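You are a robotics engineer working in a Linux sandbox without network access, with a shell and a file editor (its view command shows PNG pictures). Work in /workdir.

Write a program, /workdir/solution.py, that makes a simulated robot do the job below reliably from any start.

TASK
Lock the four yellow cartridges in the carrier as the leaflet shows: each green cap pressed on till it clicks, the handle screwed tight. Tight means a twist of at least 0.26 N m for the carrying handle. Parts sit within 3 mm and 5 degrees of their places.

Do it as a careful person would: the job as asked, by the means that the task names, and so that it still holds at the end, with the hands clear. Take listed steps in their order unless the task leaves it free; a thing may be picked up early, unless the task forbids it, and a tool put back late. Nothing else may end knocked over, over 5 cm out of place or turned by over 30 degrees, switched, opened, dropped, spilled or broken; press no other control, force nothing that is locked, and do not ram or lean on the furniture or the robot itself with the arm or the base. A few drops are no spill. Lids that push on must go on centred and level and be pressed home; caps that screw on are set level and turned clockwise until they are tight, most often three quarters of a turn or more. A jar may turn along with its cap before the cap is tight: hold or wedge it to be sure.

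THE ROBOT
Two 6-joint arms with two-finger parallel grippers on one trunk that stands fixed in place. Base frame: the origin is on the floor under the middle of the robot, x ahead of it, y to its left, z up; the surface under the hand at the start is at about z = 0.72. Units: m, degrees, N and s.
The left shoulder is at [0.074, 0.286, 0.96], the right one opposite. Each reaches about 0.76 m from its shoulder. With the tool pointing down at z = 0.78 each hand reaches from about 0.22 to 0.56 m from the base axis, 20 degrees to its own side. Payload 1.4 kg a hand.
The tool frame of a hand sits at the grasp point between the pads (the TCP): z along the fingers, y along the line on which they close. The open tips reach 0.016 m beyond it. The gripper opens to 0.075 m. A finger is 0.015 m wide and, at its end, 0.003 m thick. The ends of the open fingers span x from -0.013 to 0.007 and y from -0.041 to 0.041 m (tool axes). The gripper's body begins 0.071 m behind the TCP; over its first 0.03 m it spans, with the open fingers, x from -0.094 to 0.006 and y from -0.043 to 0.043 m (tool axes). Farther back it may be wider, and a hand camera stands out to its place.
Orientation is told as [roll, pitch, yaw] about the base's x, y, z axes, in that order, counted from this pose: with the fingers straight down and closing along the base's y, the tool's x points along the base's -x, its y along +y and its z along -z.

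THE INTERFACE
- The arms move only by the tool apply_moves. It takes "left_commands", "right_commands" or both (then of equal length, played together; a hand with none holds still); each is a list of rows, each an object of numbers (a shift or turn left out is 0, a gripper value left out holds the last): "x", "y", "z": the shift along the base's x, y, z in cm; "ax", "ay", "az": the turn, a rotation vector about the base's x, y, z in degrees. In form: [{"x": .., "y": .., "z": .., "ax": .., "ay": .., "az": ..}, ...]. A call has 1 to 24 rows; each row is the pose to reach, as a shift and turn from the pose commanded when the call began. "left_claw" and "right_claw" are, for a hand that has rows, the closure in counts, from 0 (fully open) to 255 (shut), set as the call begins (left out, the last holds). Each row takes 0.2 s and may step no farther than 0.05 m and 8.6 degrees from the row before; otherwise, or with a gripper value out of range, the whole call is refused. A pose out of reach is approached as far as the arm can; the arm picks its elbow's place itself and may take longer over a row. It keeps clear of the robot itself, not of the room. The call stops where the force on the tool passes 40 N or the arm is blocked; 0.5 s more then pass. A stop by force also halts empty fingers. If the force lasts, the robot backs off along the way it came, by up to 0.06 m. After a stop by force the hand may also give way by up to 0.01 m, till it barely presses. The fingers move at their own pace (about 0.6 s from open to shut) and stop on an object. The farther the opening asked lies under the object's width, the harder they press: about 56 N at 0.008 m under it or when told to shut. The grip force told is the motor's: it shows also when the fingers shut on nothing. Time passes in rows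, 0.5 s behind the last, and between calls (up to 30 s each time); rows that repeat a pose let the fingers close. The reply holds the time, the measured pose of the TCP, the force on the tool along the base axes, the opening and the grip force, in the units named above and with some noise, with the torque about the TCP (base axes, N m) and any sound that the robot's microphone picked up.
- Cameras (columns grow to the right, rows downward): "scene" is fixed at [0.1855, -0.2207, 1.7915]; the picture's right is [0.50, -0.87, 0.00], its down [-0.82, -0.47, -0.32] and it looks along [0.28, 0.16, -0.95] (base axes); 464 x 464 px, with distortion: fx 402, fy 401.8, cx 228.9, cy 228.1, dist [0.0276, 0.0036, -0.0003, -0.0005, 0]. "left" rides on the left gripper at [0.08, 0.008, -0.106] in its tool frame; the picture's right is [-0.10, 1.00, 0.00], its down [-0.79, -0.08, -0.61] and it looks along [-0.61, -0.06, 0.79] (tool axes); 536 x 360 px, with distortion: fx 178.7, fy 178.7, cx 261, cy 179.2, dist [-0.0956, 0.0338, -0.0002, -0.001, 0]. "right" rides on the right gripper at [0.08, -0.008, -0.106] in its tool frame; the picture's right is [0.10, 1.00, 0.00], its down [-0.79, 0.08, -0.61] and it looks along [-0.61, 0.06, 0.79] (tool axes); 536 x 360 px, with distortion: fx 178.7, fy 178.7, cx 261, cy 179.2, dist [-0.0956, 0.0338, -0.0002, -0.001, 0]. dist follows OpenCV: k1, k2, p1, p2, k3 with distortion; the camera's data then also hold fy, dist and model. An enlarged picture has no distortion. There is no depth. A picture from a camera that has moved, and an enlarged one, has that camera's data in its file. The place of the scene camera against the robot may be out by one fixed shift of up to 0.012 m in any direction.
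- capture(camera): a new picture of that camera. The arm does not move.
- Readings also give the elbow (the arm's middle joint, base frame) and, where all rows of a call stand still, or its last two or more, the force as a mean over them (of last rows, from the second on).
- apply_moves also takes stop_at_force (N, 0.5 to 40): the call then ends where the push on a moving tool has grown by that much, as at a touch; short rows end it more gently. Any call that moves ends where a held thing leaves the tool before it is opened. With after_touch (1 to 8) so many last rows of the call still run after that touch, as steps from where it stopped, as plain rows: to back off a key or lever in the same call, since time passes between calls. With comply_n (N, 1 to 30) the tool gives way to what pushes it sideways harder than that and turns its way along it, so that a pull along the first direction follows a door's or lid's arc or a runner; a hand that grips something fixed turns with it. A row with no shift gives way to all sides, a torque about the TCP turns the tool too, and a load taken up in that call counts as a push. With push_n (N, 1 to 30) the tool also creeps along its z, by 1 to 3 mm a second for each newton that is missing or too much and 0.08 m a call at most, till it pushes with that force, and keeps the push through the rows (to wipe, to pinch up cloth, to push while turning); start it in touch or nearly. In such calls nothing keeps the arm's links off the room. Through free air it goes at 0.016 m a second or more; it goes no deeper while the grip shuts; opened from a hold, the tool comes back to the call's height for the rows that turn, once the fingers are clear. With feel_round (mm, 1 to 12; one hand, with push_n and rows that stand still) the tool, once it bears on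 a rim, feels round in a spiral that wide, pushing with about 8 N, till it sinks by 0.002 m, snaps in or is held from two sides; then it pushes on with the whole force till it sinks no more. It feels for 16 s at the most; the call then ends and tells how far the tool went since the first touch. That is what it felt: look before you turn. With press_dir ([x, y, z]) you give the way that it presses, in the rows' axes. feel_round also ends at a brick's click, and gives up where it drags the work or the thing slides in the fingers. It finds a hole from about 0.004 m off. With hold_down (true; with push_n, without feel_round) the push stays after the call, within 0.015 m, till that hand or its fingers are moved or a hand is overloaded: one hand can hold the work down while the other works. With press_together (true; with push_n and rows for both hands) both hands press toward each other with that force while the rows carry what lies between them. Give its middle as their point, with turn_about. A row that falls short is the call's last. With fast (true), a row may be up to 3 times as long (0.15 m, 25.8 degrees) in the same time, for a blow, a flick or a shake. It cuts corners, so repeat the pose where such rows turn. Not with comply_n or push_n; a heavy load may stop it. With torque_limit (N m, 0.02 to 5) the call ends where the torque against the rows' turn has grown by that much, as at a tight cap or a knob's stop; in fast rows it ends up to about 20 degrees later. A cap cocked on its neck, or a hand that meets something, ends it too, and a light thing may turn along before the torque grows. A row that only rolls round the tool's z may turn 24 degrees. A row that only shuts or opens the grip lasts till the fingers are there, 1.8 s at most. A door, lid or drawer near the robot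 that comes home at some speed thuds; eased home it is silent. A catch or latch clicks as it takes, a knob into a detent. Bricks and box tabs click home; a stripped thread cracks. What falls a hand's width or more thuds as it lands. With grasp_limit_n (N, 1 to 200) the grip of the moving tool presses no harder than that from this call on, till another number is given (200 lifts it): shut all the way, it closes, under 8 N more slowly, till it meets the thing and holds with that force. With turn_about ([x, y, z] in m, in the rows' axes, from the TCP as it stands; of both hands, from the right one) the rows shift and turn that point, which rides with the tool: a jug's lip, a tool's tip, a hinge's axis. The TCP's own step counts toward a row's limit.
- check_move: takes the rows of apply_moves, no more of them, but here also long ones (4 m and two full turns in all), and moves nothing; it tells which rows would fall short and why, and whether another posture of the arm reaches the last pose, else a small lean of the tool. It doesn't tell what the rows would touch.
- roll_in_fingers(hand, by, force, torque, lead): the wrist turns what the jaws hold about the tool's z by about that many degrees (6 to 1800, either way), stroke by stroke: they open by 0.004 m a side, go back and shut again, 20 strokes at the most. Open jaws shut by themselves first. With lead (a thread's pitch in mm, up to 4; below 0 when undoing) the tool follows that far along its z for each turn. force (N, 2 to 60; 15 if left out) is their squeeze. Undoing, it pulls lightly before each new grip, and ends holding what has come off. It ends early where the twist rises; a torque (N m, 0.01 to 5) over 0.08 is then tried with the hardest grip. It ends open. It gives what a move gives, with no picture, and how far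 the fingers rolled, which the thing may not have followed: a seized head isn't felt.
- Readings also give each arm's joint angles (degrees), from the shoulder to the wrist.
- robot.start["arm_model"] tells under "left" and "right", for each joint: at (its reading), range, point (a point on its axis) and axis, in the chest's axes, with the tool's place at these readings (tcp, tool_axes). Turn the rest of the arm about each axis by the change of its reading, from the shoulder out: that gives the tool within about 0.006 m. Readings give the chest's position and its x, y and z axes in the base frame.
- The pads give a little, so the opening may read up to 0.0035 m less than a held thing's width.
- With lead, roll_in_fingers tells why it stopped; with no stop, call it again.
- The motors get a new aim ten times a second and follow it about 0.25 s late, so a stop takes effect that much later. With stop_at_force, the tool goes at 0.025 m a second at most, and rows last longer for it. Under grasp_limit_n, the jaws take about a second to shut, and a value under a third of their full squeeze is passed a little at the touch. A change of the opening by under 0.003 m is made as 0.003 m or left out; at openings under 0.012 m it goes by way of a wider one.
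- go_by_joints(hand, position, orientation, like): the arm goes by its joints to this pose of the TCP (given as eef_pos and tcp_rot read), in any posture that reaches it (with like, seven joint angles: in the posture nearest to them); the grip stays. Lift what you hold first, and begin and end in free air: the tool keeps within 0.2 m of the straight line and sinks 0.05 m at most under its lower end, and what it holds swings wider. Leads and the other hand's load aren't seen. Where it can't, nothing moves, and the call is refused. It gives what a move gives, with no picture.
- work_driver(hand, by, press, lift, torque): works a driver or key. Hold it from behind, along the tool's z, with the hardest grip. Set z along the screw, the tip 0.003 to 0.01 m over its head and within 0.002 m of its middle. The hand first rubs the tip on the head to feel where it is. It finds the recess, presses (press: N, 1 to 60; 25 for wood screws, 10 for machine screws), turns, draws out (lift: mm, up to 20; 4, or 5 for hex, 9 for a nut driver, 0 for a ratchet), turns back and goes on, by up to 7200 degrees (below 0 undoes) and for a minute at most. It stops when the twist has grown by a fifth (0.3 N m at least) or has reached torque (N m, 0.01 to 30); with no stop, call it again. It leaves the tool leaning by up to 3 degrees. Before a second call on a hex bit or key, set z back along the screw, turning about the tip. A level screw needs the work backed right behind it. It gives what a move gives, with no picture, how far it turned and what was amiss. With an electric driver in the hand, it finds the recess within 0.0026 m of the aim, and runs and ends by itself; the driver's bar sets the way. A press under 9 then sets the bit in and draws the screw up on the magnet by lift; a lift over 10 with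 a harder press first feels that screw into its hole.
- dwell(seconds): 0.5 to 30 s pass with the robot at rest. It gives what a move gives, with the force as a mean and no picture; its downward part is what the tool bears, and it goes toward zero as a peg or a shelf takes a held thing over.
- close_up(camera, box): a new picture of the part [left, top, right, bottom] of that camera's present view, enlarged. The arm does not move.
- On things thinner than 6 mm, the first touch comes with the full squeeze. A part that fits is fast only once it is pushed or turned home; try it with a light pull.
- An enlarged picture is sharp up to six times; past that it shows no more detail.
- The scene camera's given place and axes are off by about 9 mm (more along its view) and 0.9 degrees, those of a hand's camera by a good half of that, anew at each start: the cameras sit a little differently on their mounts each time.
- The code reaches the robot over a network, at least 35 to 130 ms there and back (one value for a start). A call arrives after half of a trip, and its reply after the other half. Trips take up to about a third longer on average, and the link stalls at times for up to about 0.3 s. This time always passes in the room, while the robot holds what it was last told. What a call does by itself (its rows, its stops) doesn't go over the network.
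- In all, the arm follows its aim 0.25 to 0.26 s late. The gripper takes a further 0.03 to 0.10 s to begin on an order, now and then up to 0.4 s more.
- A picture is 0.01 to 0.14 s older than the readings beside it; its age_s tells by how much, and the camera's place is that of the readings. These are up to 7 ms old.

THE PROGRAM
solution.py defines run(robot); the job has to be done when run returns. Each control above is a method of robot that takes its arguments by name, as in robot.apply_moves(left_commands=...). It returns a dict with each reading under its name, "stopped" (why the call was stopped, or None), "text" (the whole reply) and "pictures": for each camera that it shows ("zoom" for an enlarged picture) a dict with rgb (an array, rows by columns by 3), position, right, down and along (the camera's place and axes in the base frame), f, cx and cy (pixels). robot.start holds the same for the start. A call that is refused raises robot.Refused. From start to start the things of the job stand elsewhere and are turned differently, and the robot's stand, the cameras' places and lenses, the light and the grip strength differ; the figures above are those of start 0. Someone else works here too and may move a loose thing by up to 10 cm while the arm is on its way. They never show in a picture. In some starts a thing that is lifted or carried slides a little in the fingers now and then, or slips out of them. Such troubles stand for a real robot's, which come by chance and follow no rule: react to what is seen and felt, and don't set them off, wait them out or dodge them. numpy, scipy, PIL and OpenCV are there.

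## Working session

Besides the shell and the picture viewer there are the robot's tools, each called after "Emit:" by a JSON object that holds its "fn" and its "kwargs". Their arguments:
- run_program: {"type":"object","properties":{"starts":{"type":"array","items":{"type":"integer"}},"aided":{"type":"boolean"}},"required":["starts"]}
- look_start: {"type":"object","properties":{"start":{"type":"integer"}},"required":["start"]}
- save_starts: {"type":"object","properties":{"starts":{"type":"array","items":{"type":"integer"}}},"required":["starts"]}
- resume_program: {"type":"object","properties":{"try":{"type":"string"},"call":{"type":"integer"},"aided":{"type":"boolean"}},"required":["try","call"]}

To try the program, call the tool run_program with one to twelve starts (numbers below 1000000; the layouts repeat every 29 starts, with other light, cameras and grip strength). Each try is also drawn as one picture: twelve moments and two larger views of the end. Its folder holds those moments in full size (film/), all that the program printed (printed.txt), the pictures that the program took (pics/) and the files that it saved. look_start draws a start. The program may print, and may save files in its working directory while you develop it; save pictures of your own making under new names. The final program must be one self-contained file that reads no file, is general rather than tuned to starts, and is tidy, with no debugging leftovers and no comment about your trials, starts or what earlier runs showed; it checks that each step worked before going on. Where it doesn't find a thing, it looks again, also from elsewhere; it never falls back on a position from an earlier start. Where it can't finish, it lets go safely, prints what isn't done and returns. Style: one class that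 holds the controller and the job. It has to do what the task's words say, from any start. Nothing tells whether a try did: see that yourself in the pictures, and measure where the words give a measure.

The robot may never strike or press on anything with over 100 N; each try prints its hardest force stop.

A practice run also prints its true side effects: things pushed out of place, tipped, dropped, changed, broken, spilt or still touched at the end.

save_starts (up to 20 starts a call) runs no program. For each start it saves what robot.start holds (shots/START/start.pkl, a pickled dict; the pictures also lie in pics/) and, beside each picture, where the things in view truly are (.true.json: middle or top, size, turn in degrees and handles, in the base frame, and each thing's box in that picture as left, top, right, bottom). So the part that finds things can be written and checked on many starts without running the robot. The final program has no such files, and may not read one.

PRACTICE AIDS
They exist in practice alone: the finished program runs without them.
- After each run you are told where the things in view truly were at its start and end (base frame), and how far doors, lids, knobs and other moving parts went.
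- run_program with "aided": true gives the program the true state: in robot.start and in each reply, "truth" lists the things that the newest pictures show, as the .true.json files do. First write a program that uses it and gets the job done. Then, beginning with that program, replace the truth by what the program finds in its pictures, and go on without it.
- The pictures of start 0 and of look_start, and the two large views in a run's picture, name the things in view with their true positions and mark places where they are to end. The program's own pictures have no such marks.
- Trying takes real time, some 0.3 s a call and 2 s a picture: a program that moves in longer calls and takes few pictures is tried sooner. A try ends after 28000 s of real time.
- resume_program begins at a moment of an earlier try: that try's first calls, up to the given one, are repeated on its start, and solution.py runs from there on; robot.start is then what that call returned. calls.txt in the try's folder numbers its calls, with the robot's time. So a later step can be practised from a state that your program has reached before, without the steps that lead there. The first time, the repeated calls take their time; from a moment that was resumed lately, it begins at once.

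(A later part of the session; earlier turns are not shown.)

```bash
cd /workdir/my; wc -l src/*; cat src/10_head.py src/20_parts.py src/30_vision.py
```

```text
   196 src/10_head.py
   168 src/20_parts.py
   243 src/30_vision.py
   238 src/40_core.py
   214 src/50_find.py
   211 src/60_move.py
   427 src/70_hands.py
   374 src/80_job.py
  2071 total
"""Lock four gas cartridges in their carrier: cartridges, yoke plate, stem caps, carrying handle.

The hand cameras match the outlines of the parts. One Kalman filter takes these matches and
keeps both the poses of the parts and the errors of the arms, so that all moves are planned in
true poses. Lengths are in metres and angles in radians; tables of dimensions are in millimetres.
"""
import re
from functools import lru_cache
from itertools import chain, islice, product
from types import SimpleNamespace as Record

import cv2
import numpy as np
from numpy.linalg import inv, norm
from scipy.spatial import ConvexHull
from scipy.spatial.distance import cdist
from scipy.spatial.transform import Rotation

MM = 1e-3
DEG = np.pi / 180
X, Y, Z = range(3)
EYE = np.eye(4)
UP = np.array([0.0, 0.0, 1.0])


# ---------------------------------------------------------------- poses

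def frame(place, axes=np.eye(3)):
    """Pose matrix; this and the other pose helpers also take stacks."""
    place = np.asarray(place, float)
    pose = np.zeros(np.broadcast_shapes(place.shape[:-1], axes.shape[:-2]) + (4, 4))
    pose[..., :3, :3], pose[..., :3, 3], pose[..., 3, 3] = axes, place, 1
    return pose


def shift(x=0.0, y=0.0, z=0.0):
    return frame(np.stack(np.broadcast_arrays(x, y, z), -1))


def turn(axis, angle):
    pose = np.zeros(np.shape(angle) + (4, 4)) + EYE
    a, b = (axis + 1) % 3, (axis + 2) % 3
    pose[..., a, a] = pose[..., b, b] = np.cos(angle)
    pose[..., b, a], pose[..., a, b] = np.sin(angle), -np.sin(angle)
    return pose


def twist(step):
    """Pose for a step given as rotation vector and shift."""
    return frame(step[..., 3:], Rotation.from_rotvec(step[..., :3]).as_matrix())


def untwist(pose):
    return np.concatenate([Rotation.from_matrix(pose[..., :3, :3]).as_rotvec(), pose[..., :3, 3]], -1)


def adjoint(pose):
    """Matrix that rewrites a small step of this frame as a step of its parent frame."""
    axes = pose[:3, :3]
    return np.block([[axes, 0 * axes], [np.cross(pose[:3, 3], axes.T).T, axes]])


def apply(pose, points):
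    return points @ np.swapaxes(pose[..., :3, :3], -1, -2) + pose[..., None, :3, 3]


def between(start, end, shares):
    """Poses on the straight way from start to end."""
    return start @ twist(np.multiply.outer(shares, untwist(inv(start) @ end)))


def lean(pose):
    """Angle between the z axis of a pose and the vertical."""
    return np.arccos(np.clip(pose[..., 2, 2], -1, 1))


def lies(pose):
    return abs(pose[2, 2]) < 0.7


def stands(pose):
    return lean(pose) % np.pi < DEG


def heading(pose):
    return np.arctan2(pose[..., 1, 0], pose[..., 0, 0])


def pointing(yaw, tilt):
    """Tool axes with the fingers tilted from straight down toward the heading yaw."""
    return turn(Z, yaw) @ turn(Y, np.pi - tilt)


def bearing(tool):
    """The heading toward which the fingers are tilted."""
    return np.arctan2(-tool[0, 1], tool[1, 1])


def ramp(value, low, high):
    return np.clip((value - low) / (high - low), 0, 1)


# ---------------------------------------------------------------- the arms

SIDES = {"left": 1, "right": -1}
JOINTS = [((0, 0, 0), Z), ((0.02, 0, 0), Y), ((0, 0, 0.264), Y),
          ((0.245, 0, 0.06), Y), ((0.074, 0, 0), Z), ((0, 0, 0), X)]
FLANGE = shift(0.1663, 0, -0.044) @ turn(Y, 90 * DEG)
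JOINT_LOW = np.array([-110, -70, -54, -84, -82, -113]) * DEG
JOINT_HIGH = np.array([110, 112, 80, 84, 82, 113]) * DEG
JOINT_RESERVE = 3.5 * DEG  # the joints can go this far beyond the ranges above
JOINT_LEVERS = np.array([0.45, 0.45, 0.4, 0.25, 0.2, 0.12])
LINK_MASSES = [(1, (0, 0, 0.13), 1.47), (2, (0.12, 0, 0.054), 0.98), (3, (0.05, 0, 0), 0.47),
               (4, (0, 0, 0), 0.4), (6, (-0.044, 0, -0.09), 0.6)]
JOINT_STIFFNESS = np.array([80, 80, 80, 10, 10, 10])
MOST_LAG = 1.2 * DEG  # what friction can hold a joint back by; more means that the hand is touching something
BARRED = r"row (\d+): the arm would meet[^;]*; short by ([\d.]+) m"  # how a reply tells that a call ended early
FULL_OPENING = 75 * MM
PARKED = np.array([0, -20, 10, 75, 0, 0]) * DEG
OUTLOOKS = np.array([[-35, 15, -5, 70, 30, 30], [-55, 0, 20, 60, 40, 105], [-5, 20, -15, 75, 15, 90],
                     [-35, 20, -10, 60, -45, 10], [-25, 35, -30, 75, -40, -100]]) * DEG  # for the left arm

# What is unknown about an arm: joint offsets, joint softness (per N m), the seats of the
# shoulder and of the camera, and a small wander of the tool that fades as the arm moves.
OFFSETS, SOFTNESS, SHOULDER, MOUNT, WANDER = (slice(i, i + 6) for i in range(0, 30, 6))
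ERROR_MEAN = np.r_[np.zeros(6), np.array([0, 0.04, 0.07, 0.25, 0.7, 0.7]) * DEG, np.zeros(18)]
ERROR_SPREAD = np.r_[np.array([0.3, 1, 1, 2.5, 2.5, 2.5, 0.01, 0.03, 0.04, 0.2, 0.4, 0.4]) * DEG,
                     np.repeat([0.3 * DEG, 7 * MM, 0.45 * DEG, 4 * MM, 0.15 * DEG, 0.6 * MM], 3)]


def link_poses(joints):
    """Poses of the six links and the tool in the shoulder's frame."""
    pose, poses = EYE, []
    for i, (offset, axis) in enumerate(JOINTS):
        pose = pose @ frame(offset) @ turn(axis, joints[..., i])
        poses.append(pose)
    return np.stack(poses + [pose @ FLANGE], -3)


def joints_for(tool):
    """Joint angles that put the tool at a pose in the shoulder's frame; a straight elbow if too far."""
    wrist = tool @ inv(FLANGE)
    swing = np.arctan2(wrist[..., 1, 3], wrist[..., 0, 3])
    wrist = turn(Z, -swing) @ wrist
    pitch = np.arctan2(-wrist[..., 2, 0], wrist[..., 0, 0])
    out = wrist[..., 0, 3] - 0.02 - 0.074 * np.cos(pitch)
    up = wrist[..., 2, 3] + 0.074 * np.sin(pitch)
    upper, fore, span = 0.264, np.hypot(0.245, 0.06), np.hypot(out, up)
    rise = np.arctan2(out, up) - np.arccos(np.clip((upper ** 2 + span ** 2 - fore ** 2) / (2 * upper * span), -1, 1))
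    dip = np.arctan2(upper * np.cos(rise) - up, out - upper * np.sin(rise)) + np.arctan2(0.06, 0.245)
    return np.stack([swing, rise, dip - rise, pitch - dip, np.arcsin(np.clip(wrist[..., 1, 0], -1, 1)),
                     np.arctan2(-wrist[..., 1, 2], wrist[..., 1, 1])], -1)


def joint_room(joints):
    """Angle by which the joints keep within their ranges."""
    return np.minimum(joints - JOINT_LOW, JOINT_HIGH - joints).min(-1)


def weight_torques(joints, masses):
    """Torques on the joints from masses, each given as link, place on the link and mass."""
    links = link_poses(joints)
    axes = np.stack([links[..., i, :3, axis] for i, (_, axis) in enumerate(JOINTS)], -2)
    torques = 0
    for link, place, mass in masses:
        lever = apply(links[..., link, :, :], np.array([place])) - links[..., :6, :3, 3]
        moment = lever[..., 0] * axes[..., 1] - lever[..., 1] * axes[..., 0]
        torques = torques + 9.81 * mass * moment * (np.arange(6) <= link)
    return torques


@lru_cache(maxsize=64)
def arm_lumps(side, opening):
    """The convex lumps of an arm, from the shoulder out: each a link and balls (x, y, z, radius) that cover it."""
    finger = []
    for z in (14.5, 10, 5, 0, -6, -13, -21, -30, -40, -52):
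        radius = np.interp(z, [-55, -15, 16], [11, 3, 1.5])
        back = np.interp(z - radius, [-60, -40, 16], [-94, -50, -6])
        across = np.linspace(back + radius, 6 - radius, 2 if z > 2 else 3 if z > -25 else 4)
        finger += [(x, opening / MM / 2 + radius, z, radius) for x in across]
    lumps = [(1, [(0, 0, z, 45) for z in (135, 178, 221, 264)]),
             (2, [(x, 0, 60, 38) for x in (20, 75, 130, 185, 245)]),
             (3, [(35, 0, 30, 38), (74, 0, 60, 36), (74, 0, 15, 36)]),
             (6, [(89, 8 * side, -118, 21)] + [(x, 4 * side, -120, 9) for x in (0, 20, 40, 60)]),
             (6, [(-44, 0, z, 31) for z in (-100, -130, -160)]),
             (6, [(x, y, -75, 13) for x in (-84, -64, -44, -24, -4) for y in (-30, -10, 10, 30)]),
             (6, finger), (6, np.multiply(finger, [1, -1, 1, 1]))]
    return [(link, np.array(balls, float) * MM) for link, balls in lumps]


def wrap(balls, pose=EYE):
    """Convex hull of balls: its corners and its planes."""
    ways = np.array(list(product((-1, 1), repeat=3))) * 0.75
    hull = ConvexHull(apply(pose, (balls[:, None, :3] + (balls[:, None, 3:] + MM) * ways).reshape(-1, 3)))
    return hull.points[hull.vertices], hull.equations


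# ---------------------------------------------------------------- the parts

OTHER, BLUE, GREEN, YELLOW, BLACK, STEEL = range(6)
TABLE_TOP, BOARD_TOP = 0.72, 0.735
RIM = 0.025  # so near the board's edge, a thing may rest on the board, on the table or on both
BOARD_MIDDLE, BOARD_HALF = np.array([-0.02, 0]), np.array([0.165, 0.44])  # seen from the carrier
POCKETS = np.array([[40, -40], [40, 40], [-40, -40], [-40, 40]]) * MM


def lathe(profile, paint, at=EYE, smooth=()):
    """Solid of revolution from (radius, height) corners; the smooth corners show no edge."""
    profile = np.array(profile, float) * MM
    return Record(profile=profile, paint=np.broadcast_to(paint, len(profile) - 1), at=at, smooth=smooth)


def plate(half, corner, thickness, hole=0):
    """Square plate with round corners and perhaps a hole over each pocket."""
    return Record(profile=None, half=half * MM, corner=corner * MM, top=thickness * MM, hole=hole * MM, at=EYE)


def block(half_x, half_y, low, high, corner=0, at=EYE):
    """Obstacle: a box whose upright edges are rounded."""
    return Record(half=np.array([half_x, half_y, (high - low) / 2]) * MM, corner=corner * MM,
                  at=at @ shift(z=(low + high) / 2 * MM))


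def drum(radius, low, high, at=EYE):
    return block(radius, radius, low, high, radius, at)


def block_distance(box, points):
    """Signed distance from a block of points given in its own frame."""
    over = np.abs(points) - box.half
    x, y, z = over[..., 0] + box.corner, over[..., 1] + box.corner, over[..., 2]
    side = np.hypot(np.maximum(x, 0), np.maximum(y, 0)) + np.minimum(np.maximum(x, y), 0) - box.corner
    return np.hypot(np.maximum(side, 0), np.maximum(z, 0)) + np.minimum(np.maximum(side, z), 0)


def block_skin(box):
    """Points spread over the surface of a block."""
    grid = np.array(list(product(*(np.linspace(-1, 1, max(2, int(2 * half / 0.02) + 2)) for half in box.half))))
    points = grid[np.abs(grid).max(1) == 1] * box.half
    core = np.clip(points[:, :2], box.corner - box.half[:2], box.half[:2] - box.corner)
    out = points[:, :2] - core
    points[:, :2] = core + out * np.minimum(1, box.corner / (norm(out, axis=1, keepdims=True) + 1e-9))
    return apply(box.at, points)


def part(name, colour, middle, mass, solids, blocks, rests):
    """A kind of part; rests are its stable poses over a point of a flat top, the usual one first."""
    return Record(name=name, colour=colour, middle=np.array([0, 0, middle * MM]), mass=mass, solids=solids,
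                  blocks=blocks, rests=rests, skin=np.vstack([block_skin(box) for box in blocks]))


def lying(height, tilt, middle):
    return shift(z=height * MM) @ turn(X, tilt * DEG) @ shift(z=-middle * MM)


BAR = shift(z=40.5 * MM) @ turn(Y, 90 * DEG)
CARRIER = part(
    "carrier", BLUE, 20, 0.5,
    [plate(82.3, 30, 7.4), lathe([(9, 7.4), (9, 180), (3.8, 180), (3.8, 216), (0, 216)], STEEL)]
    + [lathe([(38.6, 7.4), (38.6, 28.8), (35.5, 28.8), (33.9, 26.3), (33.9, 7.4)], BLUE, shift(*at), smooth=(2,))
       for at in POCKETS],
    [block(81, 81, 0, 30, 35), drum(9, 0, 180), drum(4.5, 180, 216)], [EYE])
CARTRIDGE = part(
    "cartridge", YELLOW, 81, 0.39,
    [lathe([(0, 0), (33, 0), (33, 3), (32.55, 3), (32.55, 158.6), (33.2, 158.6), (33.2, 163), (29, 165), (24, 173),
            (16, 178), (19.5, 180), (16.5, 182), (5.5, 182), (5.5, 184), (2, 184), (2, 191), (0, 191)],
           [STEEL] * 3 + [YELLOW] + [STEEL] * 12)],
    [drum(33, 0, 166), drum(21, 166, 182), drum(4, 182, 191)], [EYE, lying(33, 90, 85)])
VALVE = np.vstack([(turn(Z, np.arange(24) * 15 * DEG)[:, :3, 0] * radius + height * UP) * MM
                   for radius, height in ((22, 174.5), (19, 181), (15, 182), (11, 182), (7, 182), (3, 184))])
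YOKE = part(
    "yoke plate", BLUE, 6, 0.12,
    [plate(75, 14, 4, 24.4), lathe([(14.9, 4), (14.9, 26), (4.5, 26), (4.5, 0)], BLUE)],
    [block(75, 75, 0, 4, 13), drum(15, 4, 26)], [shift(z=10 * MM)])
CAP = part(
    "cap", GREEN, 8.4, 0.005,
    [lathe([(0, 0), (12.5, 0), (12.5, 1), (11.1, 16.75), (0, 16.75)], GREEN, smooth=(2,))],
    [drum(12.4, 0, 17)], [EYE, lying(17, 180, 0), lying(11.8, 95, 8)])
MOUTH = turn(Z, np.arange(24) * 15 * DEG)[:, :3, 0] * np.r_[3:8, 9:13:0.5][:, None, None] * MM  # inside, then the rim
HANDLE = part(
    "handle", BLACK, 25, 0.04,
    [lathe([(0, 0), (15.75, 0), (15.75, 14.4), (10.85, 14.4), (10.85, 36), (0, 36)], BLACK),
     lathe([(0, -28.85), (7.2, -28.85), (8.8, -27.2), (8.8, 27.2), (7.2, 28.85), (0, 28.85)], BLACK, BAR)],
    [drum(16, 0, 14), drum(11, 14, 40), drum(8.5, -29, 29, BAR)], [lying(12.6, 103, 25), EYE])
PROPS = [lying(20, tilt, 25) for tilt in (78, 128)]  # the handle may lie half on the table and half on the board


ASIDES = np.array([radius * turn(Z, angle * DEG)[:2, 0] for radius, angles in
                   ((0, [0]), (1, [180, 60, 300, 120, 240, 0]), (1.8, [150, 210, 90, 270, 30, 330])) for angle in angles])
YAWS = turn(Z, np.arange(36) * 10 * DEG)


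def turnings(kind, rest, step=1):
    """The poses that look different as a resting part is turned on the spot."""
    return YAWS[:kind.period if stands(rest) else None:step] @ rest


def grasp_at(height, tilt, slide):
    """Pose of a tool that closes along a part's x axis, at a height, with that spot a slide beyond the TCP."""
    return shift(z=height * MM) @ turn(Z, 90 * DEG) @ pointing(0, tilt * DEG) @ shift(z=-slide * MM)


def opening_for(width):
    return min(width + 22 * MM, FULL_OPENING)


def holds(kind, approach, period, choices):
    """Give a part its grasps, each a width, a height, a tilt, a slide and a cost. It looks alike every period of YAWS."""
    kind.approach, kind.period = approach * MM, period
    kind.yaws = np.arange(len(YAWS)) % (period if kind is HANDLE else 1) == 0
    kept = []
    for width, *place, cost in choices:
        grasp = grasp_at(*place)
        balls = np.vstack([balls for _, balls in arm_lumps(1, opening_for(width * MM))[3:]])
        balls[:, 1] -= np.where(balls[:, 2] > -0.06, np.sign(balls[:, 1]), 0) * (opening_for(width * MM) - width * MM) / 2
        gaps = np.min([block_distance(box, apply(inv(box.at) @ grasp, balls[:, :3])) for box in kind.blocks], 0)
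        if (gaps - balls[:, 3] > np.where(balls[:, 2] > -0.06, -1, 7) * MM).all():
            kept.append((grasp, width * MM, cost))
    kind.grasps, kind.widths, kind.costs = map(np.array, zip(*kept))


CARRIER.period = 9
holds(CARTRIDGE, 85, 1, [(65, height, tilt, 0, abs(height - 142) / 60 + min(abs(tilt - 25) / 70, 1) ** 2)
< truncated lines 334-364 >
...RROUNDINGS = [block(1000, 1000, -100, -15), block(*BOARD_HALF / MM, -15, 0),  # table and board
                block(8, 87, 0, 12, at=shift(-0.019, -0.335)), block(8, 87, 0, 12, at=shift(0.119, -0.335)),  # rails
                block(600, 50, 0, 2000, at=shift(y=-0.545)),  # wall
                block(100, 270, -20, 290, at=shift(0.185, -0.22) @ turn(Y, 20 * DEG) @ shift(0.1))]  # leaflet, amply
PLATFORM = np.zeros((0, 3)), np.array([[1, 0, 0, -0.165], [0, 0, 1, -0.86], [0, 0, -1, 0.83]])  # as a hull
LEAFLET = (CARTRIDGE, YOKE, CAP, HANDLE)
SMALL = (CAP, HANDLE)  # their outlines tell little unless they are seen from close by
FAIR_MATCH = 0.45  # a thing counts as seen if this share of its outline is found
MOST_SETBACKS = 14
THREAD_PITCH, THREAD_LENGTH = 1.25 * MM, 5 * MM
SNUG_TORQUE, TIGHT_TORQUE = 0.35, 0.6  # N m; well over the 0.26 asked for, as the joints' friction blurs them

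# ---------------------------------------------------------------- pictures

def likeness(rgb):
    """How much each white-balanced pixel looks like each paint, from 0 to 1."""
    red, green, blue = np.moveaxis(rgb, -1, 0)
    total = red + green + blue + 12
    warm, leafy = (red - blue) / total, (green - (red + blue) / 2) / total
    is_blue = ramp(-warm - leafy, 0.05, 0.2)
    is_green = ramp(leafy - 0.5 * warm, 0.04, 0.2)
    is_yellow = ramp(warm + 3 * leafy, 0.31, 0.5) * ramp(warm, 0.1, 0.25)
    is_washed_out = ramp(leafy - 0.15 * warm, 0.01, 0.03) * ramp(warm, 0.07, 0.14) * ramp(total, 480, 560)
    is_grey = ramp(np.abs(warm) + np.abs(leafy), 0.125, 0.065)
    is_black = np.maximum(is_grey * ramp(total, 350, 250), ramp(total, 85, 55))
    return np.stack([0 * total, is_blue, is_green, np.maximum(is_yellow, is_washed_out), is_black, is_grey], -1)


def project(view, points):
    """Pixels of points given in the camera's frame; far outside the picture if the lens can't see them."""
    depth = np.maximum(points[..., 2], 1e-4)
    x, y = points[..., 0] / depth, points[..., 1] / depth
    r2 = np.minimum(x * x + y * y, 9)
    k1, k2, p1, p2, k3 = view.distortion
    gain = 1 + r2 * (k1 + r2 * (k2 + r2 * k3))
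    x, y = x * gain + 2 * p1 * x * y + p2 * (r2 + 2 * x * x), y * gain + p1 * (r2 + 2 * y * y) + 2 * p2 * x * y
    return np.clip(np.stack([x, y], -1) * view.focal + view.centre, -9000, 9000)


def sample(image, pixels, border=cv2.BORDER_REPLICATE):
    return cv2.remap(image, pixels.astype(np.float32), None, cv2.INTER_LINEAR, borderMode=border)


def ray_hits(solid, eye, rays):
    """Multiple of each ray at which it first meets a solid (all in the solid's frame), and the paint there."""
    with np.errstate(all="ignore"):
        if solid.profile is None:
            depth = (np.array([0, solid.top]) - eye[2]) / rays[:, 2:]
            spot = np.abs(eye[:2] + depth[..., None] * rays[:, None, :2])
            inside = norm(np.maximum(spot - solid.half + solid.corner, 0), axis=2) < solid.corner
            inside &= (norm(spot - POCKETS[1], axis=2) >= solid.hole) & (depth > 0)
            return np.where(inside, depth, np.inf).min(1), np.full(len(rays), BLUE)
        (r0, z0), (r1, z1) = solid.profile[:-1].T, solid.profile[1:].T
        flat = z0 == z1
        slope = np.where(flat, 0, (r1 - r0) / (z1 - z0))
        rise, radius = rays[:, 2:], r0 + slope * (eye[2] - z0)
        square, mixed = (rays[:, :2] ** 2).sum(1, keepdims=True), rays[:, :2] @ eye[:2, None]
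        a, b = square - (slope * rise) ** 2, mixed - radius * slope * rise
        root = np.sqrt(b * b - a * (eye[:2] @ eye[:2] - radius ** 2))
        depth = np.full(a.shape, np.inf)
        for hit in ((-b - root) / a, (-b + root) / a):
            z = eye[2] + hit * rise
            depth = np.where(((z - z0) * (z - z1) <= 0) & (hit > 0) & (hit < depth), hit, depth)
        hit = (z0 - eye[2]) / rise
        r = np.sqrt(eye[:2] @ eye[:2] + 2 * hit * mixed + hit * hit * square)
        depth = np.where(flat, np.where(((r - r0) * (r - r1) <= 0) & (hit > 0), hit, np.inf), depth)
        return depth.min(1), solid.paint[depth.argmin(1)]


def cast(scene, rays):
    """First hits of rays from the origin in a scene of (pose, part) pairs: depths and paints."""
    depth, paint = np.full(len(rays), np.inf), np.full(len(rays), OTHER)
    ways = rays / norm(rays, axis=1, keepdims=True)
    for pose, kind in scene:
        middle = apply(pose, kind.skin.mean(0))[0]
        size = norm(kind.skin - kind.skin.mean(0), axis=1).max() + 5 * MM
        near = np.flatnonzero(middle @ middle - (ways @ middle) ** 2 < size ** 2)
        for solid in kind.solids if len(near) else ():
            back = inv(pose @ solid.at)
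            hit, colour = ray_hits(solid, back[:3, 3], rays[near] @ back[:3, :3].T)
            paint[near] = np.where(hit < depth[near], colour, paint[near])
            depth[near] = np.minimum(hit, depth[near])
    return depth, paint


def ring(radius, step):
    count = int(np.clip(2 * np.pi * radius / step, 16, 120))
    return turn(Z, (np.arange(count) + 0.5) * 2 * np.pi / count)[:, :3, 0]


def edge_rows(points, along, outward, paint):
    return np.column_stack([*np.broadcast_arrays(points, along, outward), np.broadcast_to(paint, len(points))])


def plate_edges(solid, eye, step):
    """Edges of a plate as seen from eye, in rows of point, direction, outward direction and paint."""
    straight = solid.half - solid.corner
    round_ = ring(solid.corner, step)
    points, normals = [round_ * solid.corner + np.sign(round_) * straight], [round_]
    line = np.linspace(-straight, straight, int(2 * straight / step) + 2)[:, None]
    for out in turn(Z, np.arange(4) * 90 * DEG)[:, :3, 0]:
        points.append(out * solid.half + line * np.cross(UP, out))
        normals.append(out + 0 * line)
    for pocket in POCKETS if solid.hole else ():
        points.append(ring(solid.hole, step) * solid.hole + [*pocket, 0])
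        normals.append(-ring(solid.hole, step))
    points, normals = np.vstack(points), np.vstack(normals)
    upper = (((eye - points) * normals).sum(1) > 0) != (eye[2] > solid.top)
    points[:, 2] = upper * solid.top
    return edge_rows(points, np.cross(UP, normals), normals + np.outer(2 * upper - 1, UP), BLUE)


def lathe_edges(solid, eye, step):
    """Edges of a solid of revolution as seen from eye, in the same rows."""
    corners, paint, rows = solid.profile, solid.paint, []
    slopes = np.diff(corners, axis=0) / norm(np.diff(corners, axis=0), axis=1, keepdims=True)
    normals = slopes[:, ::-1] * [1, -1]

    def swept(out, pair):
        return out * pair[..., :1] + UP * pair[..., 1:]

    for i in range(1, len(slopes)):
        out = ring(corners[i, 0], step)
        points, along = swept(out, corners[i]), np.cross(UP, out)
        before, after = swept(out, normals[i - 1]), swept(out, normals[i])
        see_before, see_after = (((eye - points) * normal).sum(1) > 0 for normal in (before, after))
        convex = normals[i - 1] @ slopes[i] < 0
        if convex:
            rim = edge_rows(points, along, before + after, np.where(see_before, paint[i - 1], paint[i]))
            rows.append(rim[see_before != see_after])
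        if paint[i - 1] != paint[i]:
            k, way, seen = (i, -1, see_after) if paint[i - 1] == STEEL else (i - 1, 1, see_before)
            border = edge_rows(points, along, way * swept(out, slopes[k]), paint[k])
            rows.append(border[see_before & see_after if convex else seen])
        elif convex and i not in solid.smooth and paint[i] != STEEL:
            rows.append(edge_rows(points, along, before, paint[i])[see_before & see_after])
    for i in np.flatnonzero(normals[:, 0] > 0.2):
        cosine = normals[i] @ (corners[i] - [0, eye[2]]) / (normals[i, 0] * norm(eye[:2]) + 1e-12)
        count = round(norm(corners[i + 1] - corners[i]) / step)
        line = corners[i] + np.outer(np.arange(count) + 0.5, corners[i + 1] - corners[i]) / max(count, 1)
        for way in (1, -1) if abs(cosine) < 1 else ():
            out = turn(Z, np.arctan2(eye[1], eye[0]) + way * np.arccos(cosine))[:3, 0]
            rows.append(edge_rows(swept(out, line), swept(out, slopes[i]), swept(out, normals[i]), paint[i]))
    return np.vstack(rows)


def visible_edges(view, pose, kind, scene, hulls):
    """Points on the edges that a part should show, with their pixels and outward normals.

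    The part's pose, the scene and the hulls of the robot are given in the camera's frame.
    """
    step = 6 * max(norm(apply(pose, kind.middle)), 0.08) / view.focal[0]
    rows = []
    for solid in kind.solids:
        edges = (plate_edges if solid.profile is None else lathe_edges)(solid, inv(pose @ solid.at)[:3, 3], step)
        edges[:, :9] = (edges[:, :9].reshape(-1, 3) @ solid.at[:3, :3].T).reshape(-1, 9)
        edges[:, :3] += solid.at[:3, 3]
        rows.append(edges)
    rows = np.vstack(rows)
    pixels = project(view, apply(pose, rows[:, :3]))
    rows = rows[((pixels > 4) & (pixels < np.array(view.image.shape[1::-1]) - 5)).all(1)]
    points, paint = apply(pose, rows[:, :3]), rows[:, 9].astype(int)
    pixels, distance = project(view, points), norm(points, axis=1)
    along, outward = (project(view, points + 1e-4 * rows[:, i:i + 3] @ pose[:3, :3].T) - pixels for i in (3, 6))
    normals = along[:, ::-1] * [1, -1] / (norm(along, axis=1, keepdims=True) + 1e-12)
    normals *= np.where((normals * outward).sum(1, keepdims=True) < 0, -1, 1)
    aside = np.c_[normals, 0 * distance] * points[:, 2:] / view.focal[0] * 1.5
    depth, met = (found.reshape(2, -1) for found in cast(scene, np.vstack([points + aside, points - aside])))
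    keep = depth[0] * distance > distance - 5 * MM - 2 * norm(aside, axis=1)
    keep &= (depth[1] * distance > distance - 60 * MM) & (met[1] == paint)
    keep &= (met[0] != paint) | (paint == BLUE) | (paint == GREEN)
    length = np.minimum(1, 1.5 * norm(along, axis=1) * distance / (1e-4 * view.focal[0]))
    keep &= np.diff(np.cumsum(length) // 1, prepend=0) > 0  # thin out edges that run away from the camera
    for _, planes in hulls:
        toward = (points + aside) @ planes[:, :3].T + 1e-12
        crossing = -planes[:, 3] / toward
        enter, leave = np.where(toward < 0, crossing, 0).max(1), np.where(toward > 0, crossing, np.inf).min(1)
        keep &= (enter > leave) | ((enter > 1) & (paint < BLACK))
    return Record(points=rows[keep, :3], pixels=pixels[keep], normals=normals[keep], paint=paint[keep],
                  inner=(met[0] == paint)[keep])


def seek_edges(view, edges, reach):
    """For each edge point, the offset along its normal of the best edge in the picture, and its strength."""
    steps = np.arange(-int(reach) - 4, int(reach) + 5)
    line = edges.pixels[:, None] + steps[:, None] * edges.normals[:, None]
    along = edges.normals[:, None, ::-1] * [1, -1]
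    colours = sum(sample(view.image, line + aside * along) for aside in (-1.5, 0, 1.5)) / 3
    change = norm(colours[:, 4:-2] - colours[:, 2:-4], axis=2)
    contrast = change / (colours[:, 3:-3].mean(2) + 20)
    like = np.take_along_axis(likeness(colours), edges.paint[:, None, None], 2)[..., 0]
    fits = np.where(edges.inner[:, None], like[:, :-6] * like[:, 6:], np.clip(like[:, :-6] - like[:, 6:], 0, 1))
    light = colours.sum(2) + 12
    dusky = ramp(np.ptp(colours, axis=2) / light, 0.2, 0.12) * ramp(light, 300, 200) * (edges.paint == BLACK)[:, None]
    fits = np.maximum(fits, dusky[:, :-6] * ramp(light[:, 6:] / light[:, :-6], 1.2, 1.7))
    glossy = ramp((colours[..., 0] - colours[..., 2]) / light, 0.03, 0.08) * (edges.paint == YELLOW)[:, None]
    fits = np.maximum(fits, 0.6 * glossy[:, :-6] * ramp(light[:, :-6] / light[:, 6:], 1.1, 1.4))
    fits = np.maximum(fits, 0.5 * ramp(contrast, 0.1, 0.3) * (edges.paint == STEEL)[:, None])  # it may mirror any colour
    peak = np.pad((change[:, 1:-1] >= change[:, 2:]) & (change[:, 1:-1] > change[:, :-2]), ((0, 0), (1, 1)))
    strength, steps = ramp(contrast, 0, 0.12) * fits * peak, steps[3:-3]
    score = strength * (0.3 + 0.7 * ramp(contrast, 0, 0.5)) * np.exp(-(steps / reach) ** 2)
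    row, best = np.arange(len(score)), score.argmax(1).clip(1, len(steps) - 2)
    low, mid, high = (change[row, best + i] for i in (-1, 0, 1))
    return steps[best] + np.clip(0.5 * (low - high) / (low - 2 * mid + high - 1e-6), -0.5, 0.5), strength[row, best]


def slide_edges(view, edges, colour, reach):
    """Shift in pixels that lays the whole outline best over a patch of its colour."""
    outer = ~edges.inner & (edges.paint == colour)
    pixels, normals = edges.pixels[outer], edges.normals[outer]
    if not len(pixels):
        return np.zeros(2)
    shifts = np.array(list(product(np.linspace(-reach, reach, 25), repeat=2)))
    like, band = np.ascontiguousarray(view.like[..., colour]), max(2, reach / 12)
    score = sum(way * sample(like, pixels - way * band * normals + shifts[:, None]).mean(1) for way in (1, -1))
    return shifts[(score - 0.05 * (shifts ** 2).sum(1) / reach ** 2).argmax()]


def edge_slopes(view, pose, edges):
    """Pixels by which the edge points move outward with a step of the part, and with its seeming swell."""
    points = apply(pose, edges.points)
    moved = project(view, points[:, None] + 1e-5 * pose[:3, :3].T) - project(view, points)[:, None]
    slope = (moved * edges.normals[:, None]).sum(2) / 1e-5
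    swell = np.hypot(0.3, 0.2 * MM * norm(slope, axis=1)) * ~edges.inner
    return np.c_[np.cross(edges.points, slope), slope, swell]


def edge_information(pose, slopes, offsets, weights):
    """What edge offsets tell of a part's pose, allowing for swell and for flaws of the model."""
    sight = inv(pose)[:3, 3]
    flaws = np.diag(np.repeat([0.15 * DEG, 0.2 * MM], 3) ** 2)
    flaws[3:, 3:] += np.outer(sight, sight) * 0.004 ** 2
    nuisance = np.c_[slopes[:, :6] @ np.linalg.cholesky(flaws), slopes[:, 6]]
    both = np.c_[nuisance, slopes[:, :6], offsets]
    gram = both.T @ (both * weights[:, None])
    gram = gram[7:, 7:] - gram[7:, :7] @ np.linalg.solve(gram[:7, :7] + np.eye(7), gram[:7, 7:])
    return gram[:6, :6], gram[:6, 6]


CELL = 3 * MM
TABLE_CELLS = np.stack(np.meshgrid(np.arange(0.13, 0.86, CELL), np.arange(-0.54, 0.62, CELL), indexing="ij"), -1)


def footprints(kind, rest):
    """Poses of a part at rest, each with a filter that answers to its patch on a map of the table."""
    reach = int(norm(apply(rest, kind.skin)[:, :2], axis=1).max() / CELL) + 6
    cells = np.stack(np.meshgrid(*[np.arange(-reach, reach + 1) * CELL] * 2, indexing="ij"), -1)
    rays = np.c_[cells.reshape(-1, 2), np.full(cells.size // 2, -9.0)]
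    for pose in turn(Z, -40 * DEG) @ turnings(kind, rest):
        paint = cast([(shift(z=-9.0) @ pose, kind)], rays)[1].reshape(cells.shape[:2])
        inside = (paint != OTHER if stands(rest) else paint == kind.colour).astype(np.uint8)
        around = cv2.dilate(inside, np.ones((9, 9))) - cv2.dilate(inside, np.ones((3, 3)))
        yield pose, (inside / inside.sum() - 0.7 * around / around.sum()).astype(np.float32)
```

```bash
cd /workdir/my; sed -n 134,168p src/20_parts.py; cat src/40_core.py
```

```text
holds(HANDLE, 60, 18, [(width, height, tilt, slide, (tilt / 90) ** 2 + slide / 10)
                       for width, height, slide in ((58, 40.5, 7), (58, 40.5, 12), (58, 40.5, 14), (32, 7, 10))
                       for tilt in range(-170, 171, 10)])



def seats(kind, places, height, hover, entry, entered, play, pecks, rounds, push=0, cant=0):
    """Give a part its seats on the carrier, and the heights over them: to hover, of first touch and once it is in.

    It goes in within some play, and is tried in rounds of pecks, with a look between them. It may need a push (N).
    With a cant (degrees) it is put in leaning outward, so that its rim finds the hole.
    """
    kind.seats = [shift(*place, height * MM) for place in places]
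    kind.hover, kind.entry, kind.entered, kind.play = np.array([hover, entry, entered, play]) * MM
    kind.pecks, kind.rounds, kind.push, kind.cant = pecks, rounds, push, cant * DEG


seats(CARTRIDGE, POCKETS, 7.4, 40, 26, 18.5, 1.2, 1, 5, push=20, cant=5)
seats(YOKE, [(0, 0)], 180, 48, 37, 28, 0.8, 12, 5)
seats(CAP, POCKETS, 189, 24, 11, 6, 0.8, 2, 4, push=30)
seats(HANDLE, [(0, 0)], 211, 17, 5, 2.5, 0.8, 10, 6)
SPOTS = np.array(list(product(np.linspace(-6, 6, 49), repeat=2))) * MM
NUDGES = np.array([[-1.5, 0], [2, 0], [-4, 0], [0, 2.5], [0, -2.5]]) * MM  # outward and sideways
LIFT = shift(z=0.03)
SURROUNDINGS = [block(1000, 1000, -100, -15), block(*BOARD_HALF / MM, -15, 0),  # table and board
                block(8, 87, 0, 12, at=shift(-0.019, -0.335)), block(8, 87, 0, 12, at=shift(0.119, -0.335)),  # rails
                block(600, 50, 0, 2000, at=shift(y=-0.545)),  # wall
                block(100, 270, -20, 290, at=shift(0.185, -0.22) @ turn(Y, 20 * DEG) @ shift(0.1))]  # leaflet, amply
PLATFORM = np.zeros((0, 3)), np.array([[1, 0, 0, -0.165], [0, 0, 1, -0.86], [0, 0, -1, 0.83]])  # as a hull
LEAFLET = (CARTRIDGE, YOKE, CAP, HANDLE)
SMALL = (CAP, HANDLE)  # their outlines tell little unless they are seen from close by
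FAIR_MATCH = 0.45  # a thing counts as seen if this share of its outline is found
MOST_SETBACKS = 14
THREAD_PITCH, THREAD_LENGTH = 1.25 * MM, 5 * MM
SNUG_TORQUE, TIGHT_TORQUE = 0.35, 0.6  # N m; well over the 0.26 asked for, as the joints' friction blurs them

# ---------------------------------------------------------------- the job

class CarrierJob:
    """The controller of both arms and the job that it does."""

    def __init__(self, robot):
        self.robot, self.random = robot, np.random.default_rng(0)
        self.arms = []
        for i, (name, side) in enumerate(SIDES.items()):
            shoulder = shift(*robot.start["chest position"]) @ shift(0.06, 0.3 * side)
            self.arms.append(Record(name=name, side=side, slots=slice(30 * i, 30 * i + 30), shoulder=shoulder,
                                    errors=ERROR_MEAN.copy(), load=(6, UP, 0), aim=None, lag=0, held=None,
                                    width=0, origin=None, white=np.ones(3), mounts=[], view=None))
        self.covariance = np.diag(np.tile(ERROR_SPREAD, 2) ** 2)
        self.things, self.lost, self.failed = [], [], []
        for kind in [CARRIER] + [CARTRIDGE] * 4 + [YOKE] + [CAP] * 4 + [HANDLE]:
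            count = len(self.covariance)
            self.covariance = np.pad(self.covariance, (0, 6))
            self.lost.append(Record(slots=slice(count, count + 6), kind=kind, pose=EYE, on=None,
                                    seat=None, match=None, shown=0, told=False, votes=0, zone=[]))
        self.carrier, self.board, self.daring = self.lost[0], None, 0
        self.clicked, self.screwed, self.tight = False, 0, False
        self.body = [block(300, 440, 805, 860, at=shift(-0.135)), block(300, 440, 0, 805, at=shift(-0.17)),
                     drum(50, 860, 1800, shift(-0.1)), *(drum(50, -100, 20, arm.shoulder) for arm in self.arms)]
        self.furniture = [block(400, 700, 0, 950, at=shift(0.6))]
        self.read(robot.start)
        for arm in self.arms:
            arm.aim = arm.reading

    # ------------------------------------------------------------ where arms and things truly are

    def read(self, reply):
        """Take the readings of a reply."""
        self.reply = reply
        self.clicked |= any(sound in (reply.get("heard") or "") for sound in ("snap", "click"))
        for arm in self.arms:
            axes = Rotation.from_euler("xyz", reply[arm.name + "_tcp_rot"], degrees=True).as_matrix()
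            self.track(arm, frame(reply[arm.name + "_eef_pos"], axes) @ pointing(0, 0))
            arm.opening = reply[arm.name + "_width"]

    def track(self, arm, reading):
        joints = joints_for(inv(arm.shoulder) @ reading)
        if arm.aim is not None:
            self.fade_wander(arm, np.abs(joints - arm.joints) @ JOINT_LEVERS)
        arm.reading, arm.joints = reading, joints

    def fade_wander(self, arm, travel):
        kept, slots = np.exp(-travel / 0.2), np.arange(arm.slots.start, arm.slots.stop)[WANDER]
        arm.errors[WANDER] *= kept
        self.covariance[slots] *= kept
        self.covariance[:, slots] *= kept
        self.covariance[slots, slots] += (1 - kept ** 2) * ERROR_SPREAD[WANDER] ** 2

    def true_joints(self, arm):
        sag = arm.errors[SOFTNESS] * weight_torques(arm.joints, LINK_MASSES + [arm.load])
        return arm.joints + arm.errors[OFFSETS] + sag

    def true_links(self, arm, joints):
        links = arm.shoulder @ twist(arm.errors[SHOULDER]) @ link_poses(joints)
        links[..., 6, :, :] = links[..., 6, :, :] @ twist(arm.errors[WANDER])
        return links

    def tool(self, arm):
        return self.true_links(arm, self.true_joints(arm))[6]

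    def solve(self, arm, tool):
        """True joint angles for true poses of the tool."""
        return joints_for(inv(arm.shoulder @ twist(arm.errors[SHOULDER])) @ tool @ inv(twist(arm.errors[WANDER])))

    def tool_with_slopes(self, arm, joints, load, mount=None):
        """True pose of the tool, or of the camera on its mount, and how it changes with the unknowns."""
        errors = arm.errors + np.vstack([np.zeros(30), 1e-6 * np.eye(30)])
        joints = joints + errors[:, OFFSETS] + errors[:, SOFTNESS] * weight_torques(joints, LINK_MASSES + [load])
        poses = arm.shoulder @ twist(errors[:, SHOULDER]) @ link_poses(joints)[:, 6] @ twist(errors[:, WANDER])
        if mount is not None:
            poses = poses @ mount @ twist(errors[:, MOUNT])
        slopes = np.zeros((6, len(self.covariance)))
        slopes[:, arm.slots] = untwist(inv(poses[0]) @ poses[1:]).T / 1e-6
        return poses[0], slopes

    def pose_with_slopes(self, thing):
        """True pose of a thing, which may ride on an arm or on the carrier, and its slopes."""
        if thing.on is None:
            under, slopes = EYE, np.zeros((6, len(self.covariance)))
        elif thing.on in self.arms:
            under, slopes = self.tool_with_slopes(thing.on, thing.on.joints, thing.on.load)
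        else:
            under, slopes = self.pose_with_slopes(thing.on)
        slopes = adjoint(inv(thing.pose)) @ slopes
        slopes[:, thing.slots] += np.eye(6)
        return under @ thing.pose, slopes

    def pose(self, thing):
        if thing.on in self.arms:
            return self.tool(thing.on) @ thing.pose
        return thing.pose if thing.on is None else self.pose(thing.on) @ thing.pose

    def middle(self, thing):
        return apply(self.pose(thing), thing.kind.middle)[0]

    def believe(self, thing, on, pose, turns, shifts, pivot=None):
        """Start afresh with a thing's pose on its support, with spreads (degrees, mm) along the support's axes."""
        thing.on, thing.pose = on, pose
        self.covariance[thing.slots] = self.covariance[:, thing.slots] = 0
        self.doubt(thing, turns, shifts, pivot)

    def doubt(self, thing, turns, shifts, pivot=None):
        pivot = apply(thing.pose, thing.kind.middle)[0] if pivot is None else pivot
        spread = adjoint(inv(thing.pose) @ frame(pivot)) * np.r_[np.multiply(turns, DEG), np.multiply(shifts, MM)]
        self.covariance[thing.slots, thing.slots] += spread @ spread.T

    def correct(self, step):
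        for arm in self.arms:
            arm.errors = arm.errors + step[arm.slots]
        for thing in self.things:
            thing.pose = thing.pose @ twist(step[thing.slots])

    # ------------------------------------------------------------ looking

    def balls(self, arm, joints=None, opening=None):
        """Middles and radii of the balls that cover an arm."""
        links = self.true_links(arm, self.true_joints(arm) if joints is None else joints)
        lumps = arm_lumps(arm.side, arm.opening if opening is None else opening)
        middles = np.concatenate([apply(links[..., link, :, :], balls[:, :3]) for link, balls in lumps], -2)
        return middles, np.concatenate([balls[:, 3] for _, balls in lumps])

    def other(self, arm):
        return self.arms[arm is self.arms[0]]

    def camera(self, view):
        return self.tool_with_slopes(view.arm, view.joints, view.load, view.mount)

    def picture(self, arm, box=None):
        """A new view of a hand camera, whole or enlarged."""
        if box is None:
            shot = self.robot.capture(camera=arm.name)["pictures"][arm.name]
        else:
            shot = self.robot.close_up(camera=arm.name, box=[int(edge) for edge in box])["pictures"]["zoom"]
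        camera = frame(shot["position"], Rotation.from_matrix(np.c_[shot["right"], shot["down"], shot["along"]]).as_matrix())
        arm.mounts += [untwist(inv(arm.reading) @ camera)] if box is None else []
        mount, joints = twist(np.median(arm.mounts, 0)), arm.joints
        self.track(arm, camera @ inv(mount))  # the arm may have crept on since its last move
        arm.lag = arm.lag + joints - arm.joints
        image = cv2.GaussianBlur(np.asarray(shot["rgb"] / arm.white, np.float32), (0, 0), 0.8)
        other = self.other(arm)
        links = self.true_links(other, self.true_joints(other))
        view = Record(arm=arm, joints=arm.joints, load=arm.load, image=image, like=likeness(image), mount=mount,
                      focal=np.array([shot["f"], shot.get("fy") or shot["f"]]),
                      centre=np.array([shot["cx"], shot["cy"]]),
                      distortion=np.zeros(5) if shot.get("dist") is None else shot["dist"],
                      hand=[wrap(balls) for _, balls in arm_lumps(arm.side, arm.opening)[-4:]],
                      beside=[wrap(balls, links[link]) for link, balls in arm_lumps(other.side, other.opening)]
                      + [PLATFORM])
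        arm.view = view if box is None else arm.view
        return view

    def balance_white(self, view):
        """Take the camera's colour cast from the grey fingers."""
        mask = np.zeros(view.image.shape[:2], np.uint8)
        for corners, _ in self.robot_in(view, EYE)[2:4]:
            cv2.fillConvexPoly(mask, cv2.convexHull(project(view, corners).astype(np.int32)), 1)
        grey = view.image[cv2.erode(mask, np.ones((25, 25))) > 0] + 0.1
        view.arm.white = view.arm.white * np.median(grey / grey.mean(1, keepdims=True), 0)

    def robot_in(self, view, camera):
        """The hulls of the robot that may hide things in a view, in the camera's frame."""
        mount = view.mount @ twist(view.arm.errors[MOUNT])
        return [(apply(inv(eye), corners), planes @ eye)
                for eye, hulls in ((mount, view.hand), (camera, view.beside)) for corners, planes in hulls]

    def sightings(self, view, things):
        """For each of the things in a view: its pose seen from the camera, the slopes of that, its edges."""
        camera, camera_slopes = self.camera(view)
        scene = [(inv(camera) @ self.pose(thing), thing.kind) for thing in self.things]
        hulls, found = self.robot_in(view, camera), []
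        for thing in things:
            pose, slopes = self.pose_with_slopes(thing)
            pose = inv(camera) @ pose
            edges = visible_edges(view, pose, thing.kind, scene, hulls)
            if len(edges.points) >= 8:
                found.append(Record(thing=thing, pose=pose, edges=edges, edge_slopes=edge_slopes(view, pose, edges),
                                    slopes=slopes - adjoint(inv(pose)) @ camera_slopes))
        return found

    def measure(self, view, sighting, stage):
        """Seek the edges of a sighting, from stage to stage in a narrower band."""
        edges, outward = sighting.edges, sighting.edge_slopes[:, :6] @ sighting.slopes
        spread = np.sqrt(((outward @ self.covariance) * outward).sum(1).mean())
        sighting.finest = 2.5 + 0.6 * MM * np.median(norm(sighting.edge_slopes[:, 3:6], axis=1))
        sighting.reach = max(sighting.finest, min(3 * spread + 1, 45) * 0.55 ** stage)
        if stage == 0 and sighting.reach > 8:
            sighting.offsets = edges.normals @ slide_edges(view, edges, sighting.thing.kind.colour, sighting.reach)
            sighting.strength = np.full(len(edges.points), 0.5)
        else:
            sighting.offsets, sighting.strength = seek_edges(view, edges, sighting.reach)
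        sighting.misses = sighting.offsets

    def absorb(self, view, things):
        """Iterated Kalman update from a view. Leaves in each thing the share of its outline that matched."""
        count = len(self.covariance)
        moved, last = np.zeros(count), False
        for thing in things:
            thing.match = None
        for stage in range(9):
            sightings = self.sightings(view, things)
            for seen in sightings:
                self.measure(view, seen, stage)
                if last:
                    hits = (seen.strength > 0.25) & (np.abs(seen.offsets) < 0.55 * seen.finest)
                    outer = ~seen.edges.inner * np.where(seen.edges.paint == STEEL, 0.3, 1)
                    seen.thing.match = hits @ outer / outer.sum() if outer.sum() > 6 else None
                    seen.thing.shown = outer.sum()
            if last:
                sightings = [seen for seen in sightings if (seen.thing.match or 0) > FAIR_MATCH]
            footings = [self.footing(seen.thing) for seen in sightings if self.may_tip(seen.thing)]
            for softness in (1, 0.6, 0.45):
                information, pull = np.zeros((count, count)), np.zeros(count)
                for gap, slopes in footings:
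                    information += np.outer(slopes, slopes) / (3 * MM) ** 2
                    pull -= slopes * gap / (3 * MM) ** 2
                for seen in sightings:
                    weights = seen.strength / (1 + (seen.misses / (softness * seen.reach)) ** 2) ** 2
                    weights = weights * np.where(seen.edges.paint == STEEL, 0.3, 1) * (3 / seen.reach) ** 2
                    square, line = edge_information(seen.pose, seen.edge_slopes, seen.offsets, weights)
                    information += seen.slopes.T @ square @ seen.slopes
                    pull += seen.slopes.T @ line
                gain = np.linalg.solve(np.eye(count) + self.covariance @ information, self.covariance)
                step = gain @ (pull + information @ moved) - moved
                for seen in sightings:
                    seen.misses = seen.offsets - seen.edge_slopes[:, :6] @ seen.slopes @ step
            self.correct(step)
            moved += step
            if last:
                break
            last = stage == 7 or all(seen.reach <= seen.finest for seen in sightings)
        self.covariance = (gain + gain.T) / 2
```

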